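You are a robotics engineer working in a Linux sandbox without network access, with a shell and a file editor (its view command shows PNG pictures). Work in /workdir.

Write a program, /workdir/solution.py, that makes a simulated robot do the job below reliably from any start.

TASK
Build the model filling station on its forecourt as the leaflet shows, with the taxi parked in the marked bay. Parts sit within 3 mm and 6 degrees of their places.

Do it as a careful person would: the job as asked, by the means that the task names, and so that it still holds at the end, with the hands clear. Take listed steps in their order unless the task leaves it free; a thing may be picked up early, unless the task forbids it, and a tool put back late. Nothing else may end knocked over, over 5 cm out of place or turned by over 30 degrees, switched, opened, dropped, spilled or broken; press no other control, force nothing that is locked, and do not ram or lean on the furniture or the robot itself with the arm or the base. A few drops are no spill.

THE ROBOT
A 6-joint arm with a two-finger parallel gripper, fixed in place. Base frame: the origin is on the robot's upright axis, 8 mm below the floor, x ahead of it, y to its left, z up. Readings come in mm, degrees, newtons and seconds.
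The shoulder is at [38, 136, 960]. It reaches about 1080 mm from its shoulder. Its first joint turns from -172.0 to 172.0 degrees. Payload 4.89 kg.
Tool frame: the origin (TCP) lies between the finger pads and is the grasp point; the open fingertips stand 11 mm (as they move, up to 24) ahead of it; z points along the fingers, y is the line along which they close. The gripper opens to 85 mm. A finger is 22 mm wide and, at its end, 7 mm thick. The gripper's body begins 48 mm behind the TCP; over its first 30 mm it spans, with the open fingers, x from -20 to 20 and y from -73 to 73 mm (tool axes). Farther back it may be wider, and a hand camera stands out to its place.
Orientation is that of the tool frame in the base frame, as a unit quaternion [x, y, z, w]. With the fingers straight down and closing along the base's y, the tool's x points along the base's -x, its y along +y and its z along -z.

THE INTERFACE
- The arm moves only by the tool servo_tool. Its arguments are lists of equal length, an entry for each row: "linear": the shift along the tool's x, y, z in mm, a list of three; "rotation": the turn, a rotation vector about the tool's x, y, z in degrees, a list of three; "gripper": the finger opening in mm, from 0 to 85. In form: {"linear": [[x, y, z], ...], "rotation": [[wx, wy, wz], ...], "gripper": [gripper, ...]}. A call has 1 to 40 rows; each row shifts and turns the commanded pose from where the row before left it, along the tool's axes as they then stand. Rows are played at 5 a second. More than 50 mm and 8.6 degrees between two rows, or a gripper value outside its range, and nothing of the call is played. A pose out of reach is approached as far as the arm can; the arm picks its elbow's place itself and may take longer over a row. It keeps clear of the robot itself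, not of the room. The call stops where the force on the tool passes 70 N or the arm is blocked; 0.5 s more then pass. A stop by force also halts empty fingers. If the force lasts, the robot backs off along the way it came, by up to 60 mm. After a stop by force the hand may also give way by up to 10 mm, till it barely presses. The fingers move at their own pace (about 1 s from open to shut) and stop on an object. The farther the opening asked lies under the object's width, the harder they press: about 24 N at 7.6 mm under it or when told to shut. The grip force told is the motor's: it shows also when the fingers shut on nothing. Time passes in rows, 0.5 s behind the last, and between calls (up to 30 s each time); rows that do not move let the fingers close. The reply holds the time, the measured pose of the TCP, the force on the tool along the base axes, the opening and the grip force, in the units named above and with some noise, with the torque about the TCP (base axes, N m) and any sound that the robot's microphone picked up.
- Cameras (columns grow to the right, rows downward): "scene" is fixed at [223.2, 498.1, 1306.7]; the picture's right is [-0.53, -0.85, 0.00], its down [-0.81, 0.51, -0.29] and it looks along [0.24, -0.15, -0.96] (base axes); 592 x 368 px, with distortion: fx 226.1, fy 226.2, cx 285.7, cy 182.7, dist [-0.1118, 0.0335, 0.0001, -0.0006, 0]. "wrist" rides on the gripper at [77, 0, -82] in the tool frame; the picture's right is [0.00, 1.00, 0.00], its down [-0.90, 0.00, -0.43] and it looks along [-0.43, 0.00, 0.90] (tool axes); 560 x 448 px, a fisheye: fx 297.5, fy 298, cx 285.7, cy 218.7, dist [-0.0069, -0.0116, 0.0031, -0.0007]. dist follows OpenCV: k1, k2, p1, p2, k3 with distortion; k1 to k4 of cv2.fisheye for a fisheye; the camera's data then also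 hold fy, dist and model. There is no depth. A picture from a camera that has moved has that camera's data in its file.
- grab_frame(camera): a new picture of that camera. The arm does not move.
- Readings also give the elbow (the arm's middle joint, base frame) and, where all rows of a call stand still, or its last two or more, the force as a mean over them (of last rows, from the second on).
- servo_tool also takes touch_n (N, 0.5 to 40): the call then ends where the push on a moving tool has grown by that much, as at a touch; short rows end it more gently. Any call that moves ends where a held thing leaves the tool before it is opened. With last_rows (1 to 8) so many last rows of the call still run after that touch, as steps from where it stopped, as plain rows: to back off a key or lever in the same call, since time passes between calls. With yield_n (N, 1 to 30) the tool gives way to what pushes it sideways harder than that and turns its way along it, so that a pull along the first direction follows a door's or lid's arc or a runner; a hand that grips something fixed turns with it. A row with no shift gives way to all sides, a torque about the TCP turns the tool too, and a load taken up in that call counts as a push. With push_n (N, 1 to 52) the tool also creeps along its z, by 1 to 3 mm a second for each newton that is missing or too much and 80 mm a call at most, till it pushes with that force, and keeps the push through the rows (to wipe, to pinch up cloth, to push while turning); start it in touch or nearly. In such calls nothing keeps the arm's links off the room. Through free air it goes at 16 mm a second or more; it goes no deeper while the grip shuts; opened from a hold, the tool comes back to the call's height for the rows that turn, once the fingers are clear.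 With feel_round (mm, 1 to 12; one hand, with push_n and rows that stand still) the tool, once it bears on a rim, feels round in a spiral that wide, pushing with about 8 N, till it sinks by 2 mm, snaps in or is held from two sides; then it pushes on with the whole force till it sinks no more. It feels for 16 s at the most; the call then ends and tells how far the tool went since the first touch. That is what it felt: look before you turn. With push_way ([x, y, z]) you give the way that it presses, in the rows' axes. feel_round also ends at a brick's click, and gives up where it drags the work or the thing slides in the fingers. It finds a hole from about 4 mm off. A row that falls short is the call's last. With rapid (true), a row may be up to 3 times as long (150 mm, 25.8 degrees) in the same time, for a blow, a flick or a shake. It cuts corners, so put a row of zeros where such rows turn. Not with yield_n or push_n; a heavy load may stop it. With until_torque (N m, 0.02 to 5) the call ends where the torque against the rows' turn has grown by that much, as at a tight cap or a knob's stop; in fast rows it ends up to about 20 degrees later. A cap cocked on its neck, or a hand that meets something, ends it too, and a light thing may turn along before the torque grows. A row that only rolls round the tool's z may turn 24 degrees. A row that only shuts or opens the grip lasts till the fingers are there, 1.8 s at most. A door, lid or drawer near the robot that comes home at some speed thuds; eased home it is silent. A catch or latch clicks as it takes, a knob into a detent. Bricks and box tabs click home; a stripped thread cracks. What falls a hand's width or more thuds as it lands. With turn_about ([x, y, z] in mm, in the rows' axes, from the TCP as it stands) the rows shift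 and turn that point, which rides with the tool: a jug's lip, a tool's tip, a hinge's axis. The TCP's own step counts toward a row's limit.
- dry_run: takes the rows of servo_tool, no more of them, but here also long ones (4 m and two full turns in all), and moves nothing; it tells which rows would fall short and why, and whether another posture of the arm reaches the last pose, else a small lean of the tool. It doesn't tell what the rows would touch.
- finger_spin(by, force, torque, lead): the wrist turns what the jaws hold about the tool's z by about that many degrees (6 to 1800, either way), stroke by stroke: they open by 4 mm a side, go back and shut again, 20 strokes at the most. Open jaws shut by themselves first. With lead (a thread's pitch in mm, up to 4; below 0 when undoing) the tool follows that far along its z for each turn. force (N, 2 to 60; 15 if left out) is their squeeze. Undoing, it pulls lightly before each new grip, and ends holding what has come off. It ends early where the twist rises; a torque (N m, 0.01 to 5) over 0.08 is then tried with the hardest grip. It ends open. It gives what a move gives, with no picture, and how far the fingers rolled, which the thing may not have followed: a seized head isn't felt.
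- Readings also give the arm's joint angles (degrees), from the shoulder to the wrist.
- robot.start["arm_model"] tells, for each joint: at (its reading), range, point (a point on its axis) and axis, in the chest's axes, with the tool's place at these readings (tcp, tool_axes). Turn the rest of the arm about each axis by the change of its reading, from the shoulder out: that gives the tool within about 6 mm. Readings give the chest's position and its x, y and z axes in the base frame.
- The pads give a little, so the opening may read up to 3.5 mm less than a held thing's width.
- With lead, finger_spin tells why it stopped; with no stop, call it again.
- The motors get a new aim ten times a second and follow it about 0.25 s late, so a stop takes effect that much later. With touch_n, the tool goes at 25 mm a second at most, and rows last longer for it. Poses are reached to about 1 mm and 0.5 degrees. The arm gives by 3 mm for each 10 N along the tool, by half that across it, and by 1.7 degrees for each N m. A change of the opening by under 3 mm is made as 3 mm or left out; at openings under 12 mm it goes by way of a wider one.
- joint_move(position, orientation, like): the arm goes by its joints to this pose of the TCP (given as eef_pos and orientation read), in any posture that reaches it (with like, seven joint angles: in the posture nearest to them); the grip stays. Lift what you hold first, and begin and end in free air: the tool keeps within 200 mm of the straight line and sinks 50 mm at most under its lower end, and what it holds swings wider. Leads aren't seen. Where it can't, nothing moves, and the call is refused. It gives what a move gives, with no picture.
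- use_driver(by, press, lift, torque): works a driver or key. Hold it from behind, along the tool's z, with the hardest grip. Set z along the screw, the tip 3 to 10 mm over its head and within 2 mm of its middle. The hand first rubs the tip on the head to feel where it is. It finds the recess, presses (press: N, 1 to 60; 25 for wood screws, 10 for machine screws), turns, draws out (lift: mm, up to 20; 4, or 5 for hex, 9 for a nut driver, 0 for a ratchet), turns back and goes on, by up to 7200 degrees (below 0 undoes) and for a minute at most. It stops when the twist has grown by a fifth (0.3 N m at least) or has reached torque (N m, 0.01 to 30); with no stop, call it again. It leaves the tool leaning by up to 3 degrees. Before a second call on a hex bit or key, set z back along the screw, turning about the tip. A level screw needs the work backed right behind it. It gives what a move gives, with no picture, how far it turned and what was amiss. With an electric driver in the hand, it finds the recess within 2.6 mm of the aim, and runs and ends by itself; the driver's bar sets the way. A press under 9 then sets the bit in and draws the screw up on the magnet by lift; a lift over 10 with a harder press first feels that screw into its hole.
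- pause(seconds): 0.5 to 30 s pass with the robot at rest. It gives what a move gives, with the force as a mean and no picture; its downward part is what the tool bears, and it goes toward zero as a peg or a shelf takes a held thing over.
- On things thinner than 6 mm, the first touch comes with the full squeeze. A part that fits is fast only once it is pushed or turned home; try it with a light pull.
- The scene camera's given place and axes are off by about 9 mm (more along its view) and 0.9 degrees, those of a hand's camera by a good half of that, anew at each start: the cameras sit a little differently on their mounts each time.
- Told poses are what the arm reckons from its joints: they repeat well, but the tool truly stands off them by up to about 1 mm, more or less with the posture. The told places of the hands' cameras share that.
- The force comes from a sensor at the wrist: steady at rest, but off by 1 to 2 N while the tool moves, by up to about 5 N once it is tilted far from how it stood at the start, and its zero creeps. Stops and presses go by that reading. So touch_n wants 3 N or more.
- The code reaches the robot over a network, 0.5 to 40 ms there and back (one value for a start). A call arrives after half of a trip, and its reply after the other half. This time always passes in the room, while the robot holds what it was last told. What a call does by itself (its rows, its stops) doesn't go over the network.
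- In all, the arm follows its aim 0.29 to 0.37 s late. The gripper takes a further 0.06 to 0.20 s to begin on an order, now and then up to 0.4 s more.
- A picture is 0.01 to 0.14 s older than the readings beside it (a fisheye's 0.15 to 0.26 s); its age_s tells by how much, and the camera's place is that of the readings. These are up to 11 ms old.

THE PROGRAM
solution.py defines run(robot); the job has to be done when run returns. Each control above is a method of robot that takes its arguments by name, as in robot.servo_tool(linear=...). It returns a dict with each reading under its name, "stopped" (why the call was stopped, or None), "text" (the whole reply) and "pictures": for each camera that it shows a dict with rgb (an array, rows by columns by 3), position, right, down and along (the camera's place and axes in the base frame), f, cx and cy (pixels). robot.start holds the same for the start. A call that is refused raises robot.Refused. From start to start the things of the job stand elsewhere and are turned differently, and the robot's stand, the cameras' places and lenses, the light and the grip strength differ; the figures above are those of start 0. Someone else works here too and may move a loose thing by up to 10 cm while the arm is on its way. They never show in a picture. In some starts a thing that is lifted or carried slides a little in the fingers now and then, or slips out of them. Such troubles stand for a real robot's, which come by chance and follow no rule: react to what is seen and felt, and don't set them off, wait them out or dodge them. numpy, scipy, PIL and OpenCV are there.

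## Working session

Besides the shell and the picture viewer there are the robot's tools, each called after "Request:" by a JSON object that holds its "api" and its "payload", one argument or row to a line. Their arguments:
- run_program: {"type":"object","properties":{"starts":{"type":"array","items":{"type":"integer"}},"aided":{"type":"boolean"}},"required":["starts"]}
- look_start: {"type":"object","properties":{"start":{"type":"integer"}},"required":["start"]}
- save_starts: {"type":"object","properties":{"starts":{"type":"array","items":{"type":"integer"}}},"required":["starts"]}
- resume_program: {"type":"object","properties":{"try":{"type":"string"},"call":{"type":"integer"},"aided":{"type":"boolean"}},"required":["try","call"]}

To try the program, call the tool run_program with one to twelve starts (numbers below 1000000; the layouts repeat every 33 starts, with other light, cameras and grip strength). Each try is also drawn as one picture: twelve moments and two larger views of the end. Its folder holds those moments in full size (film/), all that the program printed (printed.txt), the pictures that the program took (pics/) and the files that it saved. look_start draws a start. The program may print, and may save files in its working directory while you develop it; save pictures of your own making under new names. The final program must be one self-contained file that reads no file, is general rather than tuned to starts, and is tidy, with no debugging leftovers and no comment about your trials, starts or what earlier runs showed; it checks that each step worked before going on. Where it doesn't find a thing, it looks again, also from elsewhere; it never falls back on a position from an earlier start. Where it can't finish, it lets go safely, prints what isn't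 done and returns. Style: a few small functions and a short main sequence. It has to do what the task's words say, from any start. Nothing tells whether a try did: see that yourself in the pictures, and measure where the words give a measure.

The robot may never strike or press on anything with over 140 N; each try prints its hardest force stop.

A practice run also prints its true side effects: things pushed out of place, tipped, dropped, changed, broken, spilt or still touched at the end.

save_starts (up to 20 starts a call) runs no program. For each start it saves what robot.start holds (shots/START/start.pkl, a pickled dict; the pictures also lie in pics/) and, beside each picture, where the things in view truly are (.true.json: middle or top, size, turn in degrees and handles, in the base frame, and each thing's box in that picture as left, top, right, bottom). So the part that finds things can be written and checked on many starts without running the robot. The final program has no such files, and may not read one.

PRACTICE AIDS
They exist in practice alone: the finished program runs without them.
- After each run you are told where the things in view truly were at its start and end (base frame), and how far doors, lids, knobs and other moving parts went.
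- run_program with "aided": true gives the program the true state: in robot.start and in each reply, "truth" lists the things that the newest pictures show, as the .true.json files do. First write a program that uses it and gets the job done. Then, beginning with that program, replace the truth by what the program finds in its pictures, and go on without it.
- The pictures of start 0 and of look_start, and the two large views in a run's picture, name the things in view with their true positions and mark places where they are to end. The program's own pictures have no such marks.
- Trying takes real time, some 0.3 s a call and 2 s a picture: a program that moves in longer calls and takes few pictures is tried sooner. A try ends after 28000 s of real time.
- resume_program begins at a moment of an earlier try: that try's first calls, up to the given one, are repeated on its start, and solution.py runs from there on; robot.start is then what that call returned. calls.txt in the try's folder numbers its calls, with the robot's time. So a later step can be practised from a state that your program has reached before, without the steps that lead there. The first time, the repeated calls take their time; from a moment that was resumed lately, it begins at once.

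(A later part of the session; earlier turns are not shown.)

```bash
cd /workdir && ls -la . src dev && cat build.sh && cat src/a_geometry.py src/b_models.py
```

```text
.:
total 88
drwxr-xr-x  8 agent agent  4096 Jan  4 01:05 .
drwxr-xr-x 22 root  root   4096 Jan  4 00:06 ..
-rwxr-xr-x  1 agent agent   215 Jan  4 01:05 build.sh
drwxr-xr-x  2 agent agent  4096 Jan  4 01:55 dev
drwxr-xr-x  2 agent agent  4096 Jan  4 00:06 pics
drwxr-xr-x 24 agent agent  4096 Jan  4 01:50 runs
drwxr-xr-x 18 agent agent  4096 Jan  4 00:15 shots
-rw-r--r--  1 agent agent 51977 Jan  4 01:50 solution.py
drwxr-xr-x  2 agent agent  4096 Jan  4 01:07 src
drwxr-xr-x  3 agent agent  4096 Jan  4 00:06 start0

dev:
total 375584
drwxr-xr-x 2 agent agent      4096 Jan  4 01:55 .
drwxr-xr-x 8 agent agent      4096 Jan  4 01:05 ..
-rw-r--r-- 1 agent agent       553 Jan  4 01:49 a1.py
-rw-r--r-- 1 agent agent       359 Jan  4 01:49 a2.py
-rw-r--r-- 1 agent agent       846 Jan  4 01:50 a3.py
-rw-r--r-- 1 agent agent       309 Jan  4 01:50 a4.py
-rw-r--r-- 1 agent agent      2004 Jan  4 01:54 b1.py
-rw-r--r-- 1 agent agent      2344 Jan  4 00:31 ba0.py
-rw-r--r-- 1 agent agent      1870 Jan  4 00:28 base.py
-rw-r--r-- 1 agent agent      1207 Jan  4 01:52 c1.py
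-rw-r--r-- 1 agent agent       571 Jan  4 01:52 cache_009_start1.pkl
-rw-r--r-- 1 agent agent       571 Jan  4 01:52 cache_009_start11.pkl
-rw-r--r-- 1 agent agent       571 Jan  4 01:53 cache_009_start12.pkl
-rw-r--r-- 1 agent agent       571 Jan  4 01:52 cache_009_start3.pkl
-rw-r--r-- 1 agent agent       571 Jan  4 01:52 cache_009_start5.pkl
-rw-r--r-- 1 agent agent       571 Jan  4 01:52 cache_009_start8.pkl
-rw-r--r-- 1 agent agent      3362 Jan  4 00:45 cal.pkl
-rw-r--r-- 1 agent agent      2160 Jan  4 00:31 cam.py
-rw-r--r-- 1 agent agent   1758411 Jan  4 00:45 col.pkl
-rw-r--r-- 1 agent agent      1058 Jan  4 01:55 d1.py
-rw-r--r-- 1 agent agent      1279 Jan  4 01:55 d2.py
-rw-r--r-- 1 agent agent      3169 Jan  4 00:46 dims.py
-rw-r--r-- 1 agent agent       626 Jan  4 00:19 e1.py
-rw-r--r-- 1 agent agent       496 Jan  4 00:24 e2.py
-rw-r--r-- 1 agent agent      1391 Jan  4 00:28 e3.py
-rw-r--r-- 1 agent agent      1533 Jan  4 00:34 e4.py
-rw-r--r-- 1 agent agent       659 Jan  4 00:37 e5.py
-rw-r--r-- 1 agent agent       520 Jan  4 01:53 h1.py
-rw-r--r-- 1 agent agent      2049 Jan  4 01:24 harness.py
-rw-r--r-- 1 agent agent 376680547 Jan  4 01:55 hover.pkl
-rw-r--r-- 1 agent agent      3656 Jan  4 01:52 lib.py
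-rw-r--r-- 1 agent agent   1101771 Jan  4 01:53 m.png
-rw-r--r-- 1 agent agent   2085324 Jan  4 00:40 m2.png
-rw-r--r-- 1 agent agent   2700274 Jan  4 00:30 m3.png
-rw-r--r-- 1 agent agent      3327 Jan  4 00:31 meas.py
-rw-r--r-- 1 agent agent       956 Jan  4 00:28 mont.py
-rw-r--r-- 1 agent agent       465 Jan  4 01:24 mp.py
-rw-r--r-- 1 agent agent     44729 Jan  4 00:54 p.out
-rw-r--r-- 1 agent agent     24308 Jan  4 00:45 pos.pkl
-rw-r--r-- 1 agent agent       914 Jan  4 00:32 reach.py
-rw-r--r-- 1 agent agent       895 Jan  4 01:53 s1.py
-rw-r--r-- 1 agent agent       451 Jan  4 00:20 show.py
-rw-r--r-- 1 agent agent       547 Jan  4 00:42 t1.py
-rw-r--r-- 1 agent agent       618 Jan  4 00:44 t2.py
-rw-r--r-- 1 agent agent       732 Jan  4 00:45 t3.py
-rw-r--r-- 1 agent agent      2092 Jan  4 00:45 t4.py
-rw-r--r-- 1 agent agent      1493 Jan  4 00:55 t5.py
-rw-r--r-- 1 agent agent       842 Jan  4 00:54 t6.py
-rw-r--r-- 1 agent agent       790 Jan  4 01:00 t7.py
-rw-r--r-- 1 agent agent       877 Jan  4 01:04 t8.py
-rw-r--r-- 1 agent agent       155 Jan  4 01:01 v1.py
-rw-r--r-- 1 agent agent       452 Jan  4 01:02 v2.py
-rw-r--r-- 1 agent agent       760 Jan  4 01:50 x1.py

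src:
total 68
drwxr-xr-x 2 agent agent  4096 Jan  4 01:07 .
drwxr-xr-x 8 agent agent  4096 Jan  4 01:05 ..
-rw-r--r-- 1 agent agent  9284 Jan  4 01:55 a_geometry.py
-rw-r--r-- 1 agent agent  4887 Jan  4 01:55 b_models.py
-rw-r--r-- 1 agent agent 13658 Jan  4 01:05 c_vision.py
-rw-r--r-- 1 agent agent  3293 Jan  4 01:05 d_arm.py
-rw-r--r-- 1 agent agent 18203 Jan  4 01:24 e_site.py
#!/bin/bash
cd /workdir
if [ "$1" = final ]; then cat src/*.py | grep -v '#D$' > solution.py; else cat src/*.py dev/harness.py $1 > solution.py; fi
python3 -c "exec(open('solution.py').read())" && wc -l solution.py
"""Builds the model filling station and parks the taxi in its bay.

Every part is modelled as a few coloured convex solids. The hand camera is calibrated on the
forecourt, parts are found by colour and measured by their edges, and each one is aimed by a
picture that shows both the held part and its place.
"""
from collections import namedtuple
from functools import lru_cache
from itertools import product

import cv2
import numpy as np
from numpy.linalg import inv, norm
from scipy.ndimage import distance_transform_edt, rotate
from scipy.spatial import ConvexHull
from scipy.spatial.transform import Rotation


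# ---------------------------------------------------------------- poses (mm, degrees, 4 x 4)

def frame(rotation, position):
    T = np.eye(4)
    T[:3, :3], T[:3, 3] = rotation.as_matrix(), position
    return T


def pose(x=0, y=0, z=0, yaw=0, pitch=0, roll=0):
    return frame(Rotation.from_euler("ZYX", [yaw, pitch, roll], degrees=True), [x, y, z])


def motion(step):
    """The pose for a shift (first three numbers) and a rotation vector (last three)."""
    return frame(Rotation.from_rotvec(step[3:6], degrees=True), step[:3])


def between(a, b):
    """Shift and rotation vector that lead from pose a to pose b, in a's axes."""
    T = inv(a) @ b
    return np.r_[T[:3, 3], Rotation.from_matrix(T[:3, :3]).as_rotvec(degrees=True)]


def carry(T, points):
    return np.asarray(points) @ T[:3, :3].T + T[:3, 3]


def raised(T, height):
    return pose(z=height) @ T


def bearing(vector):
    return np.degrees(np.arctan2(vector[1], vector[0]))


def unit(vectors):
    return vectors / (norm(vectors, axis=-1, keepdims=True) + 1e-9)


def thinned(items, most):
    return items[np.linspace(0, len(items) - 1, min(most, len(items))).astype(int)]


# ---------------------------------------------------------------- shapes

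# A typical RGB value, then the ranges of redness, yellowness and brightness (log ratios).
PALETTE = {
    "white": ((225, 225, 220), (-0.05, 0.08), (-0.07, 0.14), (4.7, 6.0)),
    "cream": ((205, 200, 180), (-0.03, 0.10), (-0.03, 0.22), (4.5, 6.0)),
    "label": ((170, 170, 170), (-0.15, 0.08), (-0.12, 0.25), (4.3, 6.0)),
    "grey": ((175, 175, 175), (-0.04, 0.04), (-0.06, 0.06), (4.6, 5.6)),
    "slate": ((105, 108, 118), (-0.06, 0.02), (-0.13, 0.02), (4.2, 5.15)),
    "black": ((35, 35, 40), (-0.30, 0.40), (-0.40, 0.30), (0.0, 4.5)),
    "red": ((190, 55, 60), (0.16, 2.00), (0.00, 0.80), (3.7, 5.5)),
    "yellow": ((225, 210, 100), (-0.03, 0.20), (0.25, 2.00), (4.6, 6.0)),
    "brass": ((150, 125, 55), (0.02, 0.38), (0.15, 1.50), (4.0, 5.5)),
    "brown": ((115, 80, 55), (0.10, 0.42), (0.05, 0.60), (3.7, 5.15)),
    "green": ((35, 105, 70), (-1.00, -0.20), (-0.28, 0.15), (3.7, 4.75)),
    "lawn": ((170, 220, 140), (-0.35, -0.08), (0.17, 0.45), (4.8, 6.0)),
    "teal": ((40, 125, 135), (-1.20, -0.27), (-0.70, -0.10), (3.8, 5.1)),
    "navy": ((45, 65, 135), (-0.50, -0.10), (-1.20, -0.42), (3.8, 5.0)),
    "glass": ((110, 135, 150), (-0.25, 0.02), (-0.30, 0.10), (4.2, 5.3)),
    "ground": ((110, 155, 130), (-0.60, -0.14), (-0.70, 0.15), (4.3, 5.5)),
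    "wood": ((190, 165, 110), (0.00, 0.20), (0.15, 0.60), (4.0, 5.5)),
}
COLOURS = list(PALETTE)
RGB = np.array([entry[0] for entry in PALETTE.values()], float)
MAT = (110, 155, 130)
BACKDROP, BEVELLED = -1, COLOURS.index("wood")


def block(colour, length, width, bottom, top, x=0, y=0, rounding=0):
    """An upright prism with rounded corners, as (colour, corner points)."""
    arc = np.radians(np.linspace(0, 90, 1 if not rounding else 4 if rounding < 4 else 6))
    quarter = np.c_[length / 2 + rounding * (np.cos(arc) - 1), width / 2 + rounding * (np.sin(arc) - 1)]
    return colour, np.array([[x + sx * u, y + sy * v, z] for u, v in quarter
                             for sx, sy, z in product((-1, 1), (-1, 1), (bottom, top))])


def rod(colour, diameter, bottom, top, x=0, y=0):
    return block(colour, diameter, diameter, bottom, top, x, y, diameter / 2)


def wrap(*solids):
    """One convex solid round several."""
    return solids[0][0], np.vstack([corners for _, corners in solids])


def peg(diameter, bottom, top, x, y=0, colour="brass"):
    return wrap(rod(colour, diameter, bottom, top - 1.5, x, y), rod(colour, diameter - 2.5, bottom, top, x, y))


def hull_edges(hull, spacing):
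    """Points along the true edges of a convex hull, each with its edge's direction."""
    found = []
    for i, k in product(range(len(hull.simplices)), range(3)):
        j = hull.neighbors[i, k]
        if j > i and hull.equations[i, :3] @ hull.equations[j, :3] < 0.9999:
            a, b = hull.points[np.delete(hull.simplices[i], k)]
            count = max(1, round(norm(b - a) / spacing))
            found += [np.r_[a + (b - a) * (n + 0.5) / count, unit(b - a)] for n in range(count)]
    return found


class Shape:
    """A body made of coloured convex solids, which looks the same after a turn by period degrees."""

    def __init__(self, solids, spacing=3, period=180):
        self.period = period
        hulls = [ConvexHull(np.unique(corners.round(6), axis=0)) for _, corners in solids]
        planes = [np.unique(hull.equations.round(4), axis=0) for hull in hulls]
        counts = [len(p) for p in planes]
        self.planes = np.vstack(planes)
        self.first = np.cumsum([0] + counts[:-1])
        self.owner = np.repeat(np.arange(len(solids)), counts)
        self.colours = np.array([COLOURS.index(colour) for colour, _ in solids])
        self.corners = np.vstack([hull.points for hull in hulls])
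        edges = np.array([edge for hull in hulls for edge in hull_edges(hull, spacing)])
        edges = edges[self.distance(edges[:, :3]) > -0.05]
        self.points, self.tangents = edges[:, :3], edges[:, 3:]
        self.middle = (self.corners.min(0) + self.corners.max(0)) / 2
        self.radius = norm(self.corners - self.middle, axis=1).max()

    def distance(self, points):
        """About how far each point lies outside the body (below 0 inside)."""
        heights = points @ self.planes[:, :3].T + self.planes[:, 3]
        return np.maximum.reduceat(heights, self.first, axis=1).min(1)

    def cast(self, eye, points):
        """Follows sight lines through points: mm from each point to the hit, its colour and normal."""
        slope = unit(points - eye) @ self.planes[:, :3].T + 1e-12
        depth = -(self.planes[:, :3] @ eye + self.planes[:, 3]) / slope
        entering = np.where(slope < 0, depth, 0)
        near = np.maximum.reduceat(entering, self.first, axis=1)
        far = np.minimum.reduceat(np.where(slope > 0, depth, 1e6), self.first, axis=1)
        near[near >= far] = 1e6
        solid, hit = near.argmin(1), near.min(1)
        plane = (entering * (self.owner == solid[:, None])).argmax(1)
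        return (hit - norm(points - eye, axis=1), np.where(hit < 1e6, self.colours[solid], BACKDROP),
                self.planes[plane, :3])

    def outline(self, eye, most=700):
        """The edges that show from eye: points, directions across them, colours on both sides."""
        some = thinned(np.arange(len(self.points)), most)
        some = some[self.cast(eye, self.points[some])[0] > -0.3]
        points = self.points[some]
        across = unit(np.cross(self.tangents[some], points - eye))
        (d1, c1, n1), (d2, c2, n2) = (self.cast(eye, points + side * across) for side in (-0.04, 0.04))
        shows = (c1 != c2) | (c1 != BACKDROP) & ((abs(d1 - d2) > 4) | ((n1 * n2).sum(1) < 0.6))
        return points[shows], across[shows], c1[shows], c2[shows]

    def stencil(self, eye, most=110):
        """Points over the body and in a ring round it, each with a colour and the weight of seeing it."""
        sight = unit(self.middle - eye)
        sides = np.linalg.svd(self.corners - self.middle - np.outer((self.corners - self.middle) @ sight, sight),
                              full_matrices=False)[2][:2]
        spans = abs((self.corners - self.middle) @ sides.T).max(0) * 1.15 + 5
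        pitch = np.sqrt(spans.prod() / 120)
        u, v = np.meshgrid(*(np.arange(-span, span, pitch) for span in spans))
        points = self.middle + np.c_[u.ravel(), v.ravel()] @ sides
        depth, colours, _ = self.cast(eye, points)
        on = colours != BACKDROP
        gap, nearest = distance_transform_edt(~on.reshape(u.shape), return_indices=True)
        nearest = np.ravel_multi_index(nearest, u.shape).ravel()
        points, colours = points + unit(points - eye) * depth[nearest, None], colours[nearest]
        inner, ring = thinned(np.flatnonzero(on), most), thinned(np.flatnonzero((gap > 1) & (gap < 2.1)), most // 2)
        weights = np.bincount(colours[inner])[colours[inner]] ** -0.4
        chosen = np.r_[inner, ring]
        return points[chosen], colours[chosen], np.r_[weights / weights.sum(), np.full(len(ring), -0.6 / len(ring))]

    def resting(self, pitch, roll):
        """The pose in which the body comes to rest on z = 0, middle over the origin, after a tumble."""
        turn = pose(pitch=pitch, roll=roll) @ pose(*-self.middle)
        faces = ConvexHull(carry(turn, self.corners)).equations
        face = faces[(faces[:, 2] / faces[:, 3]).argmax()]
        return frame(Rotation.align_vectors([[0, 0, -1]], [face[:3]])[0], [0, 0, -face[3]]) @ turn


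DECK = 16
SHOP_X, SHOP_Y = 78, 48
ISLAND_X, ISLAND_Y = -72, -22
BAY_X, BAY_Y = 75, -54


def post_solids(sx, sy):
    """A corner post of the shop with its two slots."""
    return [block("white", length, width, DECK, 70, SHOP_X + sx * x, SHOP_Y + sy * y)
            for length, width, x, y in ((10, 10, 50, 33), (4, 4, 43, 36), (4, 4, 53, 26), (4, 4, 43, 26))]


def forecourt_solids():
    def paint(colour, length, width, x, y):
        return block(colour, length, width, DECK - 0.3, DECK + 0.01, x, y)

    solids = [wrap(block("wood", 300, 200, 1, DECK - 1), block("wood", 298.6, 198.6, 0, DECK)),
              block("grey", 298.6, 198.6, DECK - 0.3, DECK + 0.005),
              paint("lawn", 129.4, 57.4, -84.6, 70.6), paint("white", 141.4, 105.4, 78.6, 46.6)]
    solids += [paint("yellow", 14.5, 3.2, -128 + 26 * n, -85) for n in range(5)]
    for s in (-1, 1):
        solids += [paint("white", 121, 2.4, BAY_X, BAY_Y + 25.4 * s), paint("white", 2.4, 48.4, BAY_X + 59.3 * s, BAY_Y),
                   peg(5, DECK, DECK + 6, ISLAND_X + 35 * s, ISLAND_Y), peg(4, DECK, DECK + 6, SHOP_X + 12 * s, 52),
                   peg(4, DECK, DECK + 6, -110 + 7 * s, 68)]
        solids += post_solids(s, -1) + post_solids(s, 1)
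    return solids


def wall_solids(length):
    return [block("red", length, 5, 0, 16), block("cream", length, 5, 16, 62),
            block("red", length - 10, 5.02, 50, 53)]


def window_wall_solids():
    return [block("red", 89, 5, 0, 16), block("cream", 89, 5, 48, 62), block("teal", 18, 5.02, 0.1, 48),
            block("cream", 6.5, 5, 16, 48, -41.25), block("cream", 6.5, 5, 16, 48, 41.25)]


def island_solids():
    solids = [block("white", 128, 30, 0, 9, rounding=14)]
    for s in (-1, 1):
        solids += [rod("black", 5.8, 8, 9.01, 35 * s), peg(5, 9, 16, 51 * s), peg(4, 9, 15, 22 * s), peg(4, 9, 15, 12 * s)]
    return solids


def pump_solids(colour):
    return [wrap(block(colour, 19.4, 13.4, 7, 35, rounding=1.5), block(colour, 17, 11, 7, 37, rounding=1.5)),
            block("black", 19.6, 13.6, 0, 7), block("label", 14, 13.9, 21, 33),
            wrap(rod("white", 12, 42, 47), rod("white", 8, 39.4, 49.4))]


def sign_solids():
    colour, disc = rod("navy", 33.6, -3.9, 3.9)
    return [(colour, carry(pose(z=76.6, roll=90), disc)), block("white", 28, 20, 0, 7, rounding=3), rod("white", 7.6, 7, 61),
            rod("black", 4.8, 6, 7.01, -7), rod("black", 4.8, 6, 7.01, 7)]


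def taxi_solids():
    return [wrap(block("yellow", 101, 38, 5.5, 16.5, -1, rounding=3), block("yellow", 94, 34, 5.5, 20.5, -2, rounding=3)),
            wrap(block("glass", 50, 32, 19, 20.5, -9.5), block("glass", 22, 29, 19, 30.8, -8)),
            block("yellow", 23, 30.5, 30.8, 31.8, -8), block("white", 6, 12, 31.8, 35, -8),
            block("black", 10, 36, 0, 5.5, -31), block("black", 10, 36, 0, 5.5, 31)]


FORECOURT = Shape(forecourt_solids(), spacing=6, period=360)
COUNTER = Shape([block("brown", 40, 14, 0, 24), block("brass", 9, 7.5, 24, 30)], spacing=2)
LONG_WALL, SHORT_WALL = Shape(wall_solids(89), spacing=2), Shape(wall_solids(55), spacing=2)
WINDOW_WALL = Shape(window_wall_solids(), spacing=2)
ROOF = Shape([block("slate", 120, 86, 6, 10), block("slate", 90, 56, 0, 6), block("white", 72, 8, 10, 30)])
ISLAND = Shape(island_solids())
GREEN_PUMP, YELLOW_PUMP = Shape(pump_solids("green"), spacing=2), Shape(pump_solids("yellow"), spacing=2)
COLUMN = Shape([wrap(rod("red", 19.6, 0, 9), rod("red", 12, 0, 12)), rod("white", 11.4, 12, 74),
                peg(5, 74, 80, 0, colour="white")], period=15)
CANOPY = Shape([block("red", 136, 60, 0, 8, rounding=14), block("white", 60, 8, 8, 26),
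                rod("black", 5.8, 7, 8.01, -51), rod("black", 5.8, 7, 8.01, 51)])
SIGN, TAXI = Shape(sign_solids()), Shape(taxi_solids(), period=360)


def tip_length(opening):
    """How far the fingertips stand ahead of the TCP: the fingers swing on 57 mm links."""
    return np.sqrt(57.15 ** 2 - (opening / 2 - 5.5) ** 2) - 33


@lru_cache(maxsize=None)
def hand_shape(opening, margin=0, with_wrist=True):
    """The gripper in the tool frame, grown by a margin."""
    gap, tip = opening / 2, tip_length(opening)

    def slab(half_x, inner, outer, z, side):
        return block("black", 2 * (half_x + margin), outer - inner + 2 * margin, z - 0.1, z + margin, 0, side * (inner + outer) / 2)

    solids = [block("black", 72 + 2 * margin, 80, -100, -61 + margin)]
    for s in (-1, 1):
        solids += [wrap(slab(11, gap, gap + 7, tip, s), slab(11, gap, gap + 13, tip - 16, s), slab(11, gap, gap + 15, tip - 38, s)),
                   wrap(slab(14, gap + 2, gap + 20, tip - 38, s), slab(19, gap / 2, gap + 32, tip - 47, s),
                        slab(20, min(gap, 12), 68, -80, s))]
    if with_wrist:
        solids += [rod("black", 90, -290, -100), block("black", 60, 40, -115, -68, 65)]
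    return Shape(solids, spacing=8)
```

```bash
cd /workdir && cat src/c_vision.py src/d_arm.py
```

```text
# ---------------------------------------------------------------- pictures

def tool_pose(reading):
    return frame(Rotation.from_quat(reading["orientation"]), reading["eef_pos"])


def camera_pose(picture):
    axes = np.array([picture["right"], picture["down"], picture["along"]]).T
    return frame(Rotation.from_matrix(axes), picture["position"])


def sample(image, pixels):
    """Bilinear look-up of an (n, m, 2) array of pixel places."""
    return cv2.remap(image, pixels.astype(np.float32), None, cv2.INTER_LINEAR)


class View:
    """A picture of the hand camera with the poses of the tool and of the camera."""

    def __init__(self, picture, tool, opening, mount, gains):
        self.picture, self.tool, self.opening, self.mount = picture, tool, opening, mount
        self.rgb = cv2.GaussianBlur(picture["rgb"].astype(np.float32), (0, 0), 0.7)
        self.gains, self.maps = gains, {}

    @property
    def camera(self):
        return self.tool @ self.mount

    def project(self, points):
        """Pixels of points given in the camera's frame."""
        p, (x, y, z) = self.picture, np.moveaxis(points, -1, 0)
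        k1, k2, k3, k4 = map(float, p["dist"][:4])
        radius = np.sqrt(x * x + y * y + 1e-9)
        angle = np.minimum(np.arctan2(radius, z), 1.5)
        square = angle * angle
        scale = angle * (1 + square * (k1 + square * (k2 + square * (k3 + square * k4)))) / radius
        return np.stack([x * scale * p["f"] + p["cx"], y * scale * p["fy"] + p["cy"]], -1)

    def shows(self, points, screens=()):
        """Which points (camera frame) are in the picture, hidden by neither the gripper nor a screen."""
        pixels, size = self.project(points), np.array(self.rgb.shape[1::-1])
        seen = ((pixels > 6) & (pixels < size - 7)).all(1) & (unit(points)[:, 2] > 0.58)
        for shape, place in [(hand_shape(round(self.opening), 1.5, False), self.tool), *screens]:
            T = inv(place) @ self.camera
            passing = seen & (norm(np.cross(unit(points), carry(inv(T), shape.middle)), axis=1) < shape.radius)
            seen[passing] = shape.cast(T[:3, 3], carry(T, points[passing]))[0] > 0
        return seen

    def likeness(self, colour):
        """For each pixel, from 0 to 1, how well it fits one of the palette's colours."""
        if colour not in self.maps:
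            r, g, b = np.log(self.rgb * self.gains + 20).transpose(2, 0, 1)
            ranges = zip((r - g, (r + g) / 2 - b, (r + g + b) / 3), PALETTE[COLOURS[colour]][1:], (0.05, 0.07, 0.2))
            excess = sum(((x - np.clip(x, *limits)) / soft) ** 2 for x, limits, soft in ranges)
            self.maps[colour] = cv2.GaussianBlur(np.exp(-excess).astype(np.float32), (0, 0), 0.7)
        return self.maps[colour]


# ---------------------------------------------------------------- measuring by edges

Edges = namedtuple("Edges", "points pixels normals weights")
Fit = namedtuple("Fit", "values spread support")


def find_edges(view, shape, T, reach, screens=()):
    """Seeks each visible edge of a shape within reach pixels; T is its pose in the camera's frame."""
    points, across, before, after = shape.outline(inv(T)[:3, 3], 1500)
    keep = view.shows(carry(T, points), screens)
    points, across, before, after = points[keep], across[keep], before[keep], after[keep]
    pixels = view.project(carry(T, points))
    if not len(points):
        return Edges(points, pixels, pixels, np.zeros(0))
    normals = unit(view.project(carry(T, points + 0.1 * across)) - pixels)
    offsets = np.arange(-reach - 1, reach + 1.1, 0.5)
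    line = pixels[:, None] + offsets[:, None] * normals[:, None]
    lanes = np.array([sample(view.rgb, line + k * normals[:, None, ::-1] * [1, -1]) for k in (-1, 0, 1)])
    change = (lanes[:, :, 2:] - lanes[:, :, :-2]).mean(0)
    strength = norm(change, axis=2)
    parallel = norm(lanes[2] - lanes[0], axis=2)[:, 1:-1] < 0.5 * strength + 1
    expected = (RGB[after] - RGB[before]) * ((before != BACKDROP) & (after != BACKDROP))[:, None]
    right_way = (change * expected[:, None]).sum(2) >= 0
    left, middle, right = strength[:, :-2], strength[:, 1:-1], strength[:, 2:]
    peaks = (middle >= left) & (middle > right) & (middle > 4) & (right_way & parallel)[:, 1:-1]
    merit = peaks * middle * np.exp(-(offsets[2:-2] / reach) ** 2)
    best = np.arange(len(points)), merit.argmax(1)
    fraction = 0.5 * (left - right)[best] / np.minimum((left + right - 2 * middle)[best], -1e-3)
    shift = offsets[2:-2][best[1]] + 0.5 * np.clip(fraction, -1, 1)
    crisp = np.where((before == BEVELLED) | (after == BEVELLED), 0.1, 1)
    return Edges(points, pixels + shift[:, None] * normals, normals, crisp * peaks[best] * np.minimum(middle[best] / 18, 1))


def fit(shape, views, placing, slack, reaches=(5, 3, 2), screens=()):
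    """Fits the numbers that placing(values, view) turns into a shape's pose in a view's camera.

    They start at zero and are believed to lie within slack of it. The support is the share
    of the edges that were found where the result puts them.
    """
    values, belief = np.zeros(len(slack)), np.diag(1 / np.square(slack))
    for reach in reaches:
        found = [find_edges(v, shape, placing(values, v), reach, screens) for v in views]
        strength = np.concatenate([e.weights for e in found])

        def misses(x):
            return np.concatenate([((v.project(carry(placing(x, v), e.points)) - e.pixels) * e.normals).sum(1)
                                   for v, e in zip(views, found)])

        start = misses(values)
        slopes = np.array([misses(values + step) - start for step in 0.01 * np.eye(len(values))]).T / 0.01
        step = np.zeros(len(values))
        for scale in np.geomspace(reach, reach / 4, 8):
            weights = strength / (1 + ((start + slopes @ step) / scale) ** 2)
            normal = slopes.T * weights @ slopes + belief
            step = -np.linalg.solve(normal, slopes.T * weights @ start + belief @ values)
        values = values + step
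    support = ((abs(misses(values)) < 1.2) & (strength > 0)).sum() / max(len(strength), 20)
    return Fit(values, np.sqrt(np.diag(inv(normal))), support)


LEVEL = [10, 10, 1.5, 0.01, 0.01, 10]


def measure(shape, place, views, slack=LEVEL, **options):
    """Refines the pose of something that stands still; slack is along and about the base's axes."""
    pivot = pose(*carry(place, shape.middle))

    def moved(values):
        return pivot @ motion(values) @ inv(pivot) @ place

    result = fit(shape, views, lambda values, view: inv(view.camera) @ moved(values), slack, **options)
    return moved(result.values), result.support


def calibrate(views, court):
    """The camera's true mount and the forecourt's pose, from views of it from several sides."""
    result = fit(FORECOURT, views, lambda x, view: inv(view.camera @ motion(x[6:])) @ court @ motion(x),
                 [20, 20, 20, 0.05, 0.05, 5, 4, 4, 4, 0.6, 0.6, 0.6], reaches=(12, 8, 5, 3, 2, 2))
    return views[0].mount @ motion(result.values[6:]), court @ motion(result.values), result.support


# ---------------------------------------------------------------- searching by colour

UPRIGHT = [(0, 0)]
TUMBLED = [(0, 90), (0, -90), (90, 0), (0, 180)]


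def colour_match(view, shape, place, shifts=np.zeros((1, 3)), screens=()):
    """How well a view's colours fit a shape at each shift from place, and the share of it in sight."""
    points, colours, weights = shape.stencil((inv(place) @ view.camera)[:3, 3])
    points = carry(inv(view.camera) @ place, points)
    weights = weights * view.shows(points, screens)
    pixels = view.project(np.float32(points) + np.float32(shifts @ view.camera[:3, :3])[:, None])
    total = sum(sample(view.likeness(c), pixels[:, colours == c]) @ weights[colours == c] for c in set(colours))
    share = weights[weights > 0].sum()
    return total / max(share, 0.7), share


def quality(shape, place, views, screens=()):
    """How surely a shape stands at place, by colours and edges together; None if no view shows it."""
    marks = []
    for view in views:
        match, share = colour_match(view, shape, place, screens=screens)
        if share > 0.45:
            T = inv(view.camera) @ place
            edges = find_edges(view, shape, T, 3, screens)
            hits = edges.weights * (norm(view.project(carry(T, edges.points)) - edges.pixels, axis=1) < 1.3)
            marks.append((match[0] * max(share, 0.7) / share * (hits > 0).sum() / max(len(hits), 1), share / norm(T[:3, 3]) ** 2))
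    return np.average([m for m, _ in marks], weights=[w for _, w in marks]) if marks else None


def likely_spots(view, shape, spots, rest):
    """The spots where the view shows one of the shape's colours, with its first colour close by."""
    middles = carry(inv(view.camera), spots + carry(rest, shape.middle))
    seen = view.shows(middles)
    if not seen.any():
        return spots[seen]
    at = tuple(view.project(middles[seen]).round().astype(int).T[::-1])
    span = int(2 * shape.radius * view.picture["f"] / np.percentile(norm(middles[seen], axis=1), 20))
    covered = cv2.dilate(np.max([view.likeness(c) for c in set(shape.colours)], axis=0), np.ones((5, 5)))
    nearby = cv2.dilate(view.likeness(shape.colours[0]), np.ones((span, span)))
    return spots[seen][(covered[at] > 0.5) & (nearby[at] > 0.6)]


def candidates(view, shape, spots, tumble, screens):
    """The best few poses of a shape that rests over one of the spots, by one view's colours."""
    rest, period = shape.resting(*tumble), 360 if any(tumble) else shape.period
    spots = likely_spots(view, shape, spots, rest)

    def scores(group, yaws):
        return np.array([colour_match(view, shape, pose(*group.mean(0), yaw) @ rest, group - group.mean(0))[0]
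                         for yaw in yaws])

    rough, tiles = np.zeros(len(spots)), np.floor(spots[:, :2] / 80)
    for tile in np.unique(tiles, axis=0):
        inside = (tiles == tile).all(1)
        rough[inside] = scores(spots[inside], range(0, period, 45)).max(0)
    for other, place in screens:
        rough[other.distance(carry(inv(place), spots + carry(rest, shape.middle))) < 6] = 0
    found, yaws = [], np.arange(0, period, np.clip(450 // shape.radius, 6, 15))
    while len(found) < 6 and rough.max(initial=0) > 0.15:
        away = norm(spots - spots[rough.argmax()], axis=1)
        group = spots[away < 10 + shape.radius / 3]
        fine = scores(group, yaws)
        turn, spot = np.unravel_index(fine.argmax(), fine.shape)
        found.append((fine.max(), pose(*group[spot], yaws[turn]) @ rest))
        rough[away < 10 + shape.radius / 3] = 0
    found.sort(key=lambda entry: -entry[0])
    return [place for score, place in found if score > 0.25 and not overlaps(shape, place, screens)][:3]


def overlaps(shape, place, others):
    """Whether a shape at place would stand in the same room as one of the others."""
    points = carry(place, (thinned(shape.points, 40) + shape.middle) / 2)
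    return any((other.distance(carry(inv(T), points)) < 3).mean() > 0.3 for other, T in others)


def search(shape, views, spots, tumbles=UPRIGHT, screens=()):
    """The surest pose of a shape over the spots, with its quality."""
    found = [(0, None)]
    for view, tumble in product(views, tumbles):
        for place in candidates(view, shape, spots, tumble, screens):
            place, _ = measure(shape, place, views, [8, 8, 3, 0.01, 0.01, 10], screens=screens)
            found.append((quality(shape, place, views, screens) or 0, place))
    return max(found, key=lambda entry: entry[0])


def area(place, xs, ys, step=3):
    return carry(place, [[x, y, 0] for x in np.arange(*xs, step) for y in np.arange(*ys, step)])


def spot_forecourt(view, centre, half=400, step=4):
    """A rough pose of the forecourt, by matching its plan to the view laid flat round centre."""
    def plan(size):
        u, v = np.meshgrid(*[np.arange(-size, size + 1, step)] * 2)
        return np.stack([u, v, np.full(u.shape, DECK)], -1)

    def tones(rgb):
        r, g, b = np.log(np.float32(rgb) + 20).transpose(2, 0, 1)
        return np.dstack([r - g, g - b, (r + g + b) / 8])

    flat = tones(sample(view.rgb, view.project(carry(inv(view.camera), plan(half) + centre))))
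    colours = FORECOURT.cast(np.array([0, 0, 1e5]), plan(188).reshape(-1, 3))[1].reshape(plan(188).shape[:2])
    drawing, found = tones(np.vstack([RGB, MAT])[colours]), []
    for yaw in range(0, 360, 4):
        turned = rotate(drawing, -yaw, reshape=False, order=1, mode="nearest")
        _, score, _, corner = cv2.minMaxLoc(cv2.matchTemplate(flat, turned, cv2.TM_CCOEFF_NORMED))
        found.append((score, *(np.array(corner) * step + 188 - half + centre[:2]), centre[2], yaw))
    return pose(*max(found)[1:])


def white_balance(view, court):
    """Channel gains that make the forecourt's asphalt grey."""
    pixels = view.project(carry(inv(view.camera), area(raised(court, DECK), (-130, 0), (-70, 30), 10)))
    asphalt = np.median(sample(view.rgb, pixels[None])[0], axis=0)
    return asphalt.mean() / asphalt


def mat_bearing(picture):
    """The rough bearing of the green mat from the robot, by a picture of the scene camera."""
    r, g, b = np.log(cv2.blur(picture["rgb"], (5, 5)) + 20.0).transpose(2, 0, 1)
    rows, columns = np.nonzero(cv2.erode(np.uint8((g > r + 0.1) & (g > b)), np.ones((5, 5))))
    if not len(rows):
        return bearing(picture["position"])
    ray = camera_pose(picture)[:3, :3] @ [np.median(columns) - picture["cx"], np.median(rows) - picture["cy"], picture["f"]]
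    return bearing(picture["position"] + ray * (DESK_HEIGHT - picture["position"][2]) / ray[2])


# ---------------------------------------------------------------- the arm

SHOULDER = np.array([60, 0, 960])
STRETCH, WRIST_OFFSET, WRIST_LINK, HAND_LENGTH = 810, 134, 100, 242
DESK_HEIGHT = 740
WIDE = 85


class Trouble(Exception):
    """A step did not work."""


def upright_tool(point):
    """The tool at a point with its fingers down and its last joint in the middle of its range."""
    ahead = (point - SHOULDER)[:2]
    return pose(*point, bearing(ahead) - np.degrees(np.arcsin(min(WRIST_OFFSET / norm(ahead), 1))), 180)


def forearm_end(tool):
    wrist = upright_tool(carry(tool, [0, 0, -HAND_LENGTH]))
    side = wrist[:3, 1]
    return wrist[:3, 3] - WRIST_OFFSET * side - WRIST_LINK * unit(np.cross(tool[:3, 2], side))


def wrist_turn(tool):
    """The rotation vector that leads from the upright tool to this one."""
    return between(upright_tool(carry(tool, [0, 0, -HAND_LENGTH])), tool)[3:]


def reachable(tool):
    return 250 < norm(forearm_end(tool) - SHOULDER) < STRETCH and norm(wrist_turn(tool)) < 160 and tool[2, 2] < -0.4


class Arm:
    """Moves the tool to poses, works the gripper and takes pictures with the hand camera."""

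    def __init__(self, robot):
        self.robot, self.reading, self.jaws = robot, robot.start, WIDE
        self.aim, self.gains = tool_pose(robot.start), np.ones(3)
        self.mount = self.told_mount = inv(self.aim) @ camera_pose(robot.start["pictures"]["wrist"])

    def play(self, rows, **options):
        """Sends rows of shift and turn; False if the arm was stopped."""
        for first in range(0, len(rows), 40):
            some = np.array(rows[first:first + 40])
            self.reading = self.robot.servo_tool(linear=some[:, :3].tolist(), rotation=some[:, 3:].tolist(),
                                                 gripper=[float(self.jaws)] * len(some), **options)
            if self.reading["stopped"]:
                note("   stop:", self.reading["stopped"], self.reading["contact_force"]) if not options else 0  #D
                self.aim = tool_pose(self.reading)
                return False
        return True

    def move(self, *targets, pace=35, **options):
        """Goes straight from target to target, at pace mm a row."""
        rows = []
        for target, length in zip(targets, np.broadcast_to(pace, len(targets))):
            step = between(self.aim, target)
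            count = int(max(norm(step[:3]) / length, norm(step[3:]) / 8)) + 1
            rows += [np.r_[step[:3] @ motion(step * n / count)[:3, :3], step[3:]] / count for n in range(count)]
            self.aim = target
        return self.play(rows, **options)

    def settle(self, target):
        """Goes to a pose close by with a run-up, since the arm ignores very short steps."""
        return self.move(pose(2, 2, 2) @ target, target, target, target)

    def grip(self, opening):
        self.jaws = min(opening, WIDE)
        self.play(np.zeros((3, 6)))

    def snap(self):
        """A picture, once the arm has come to rest."""
        self.reading = self.robot.pause(seconds=0.8)
        picture = self.robot.grab_frame(camera="wrist")["pictures"]["wrist"]
        self.aim = camera_pose(picture) @ inv(self.told_mount)
        return View(picture, self.aim, self.reading["opening"], self.mount, self.gains)
```

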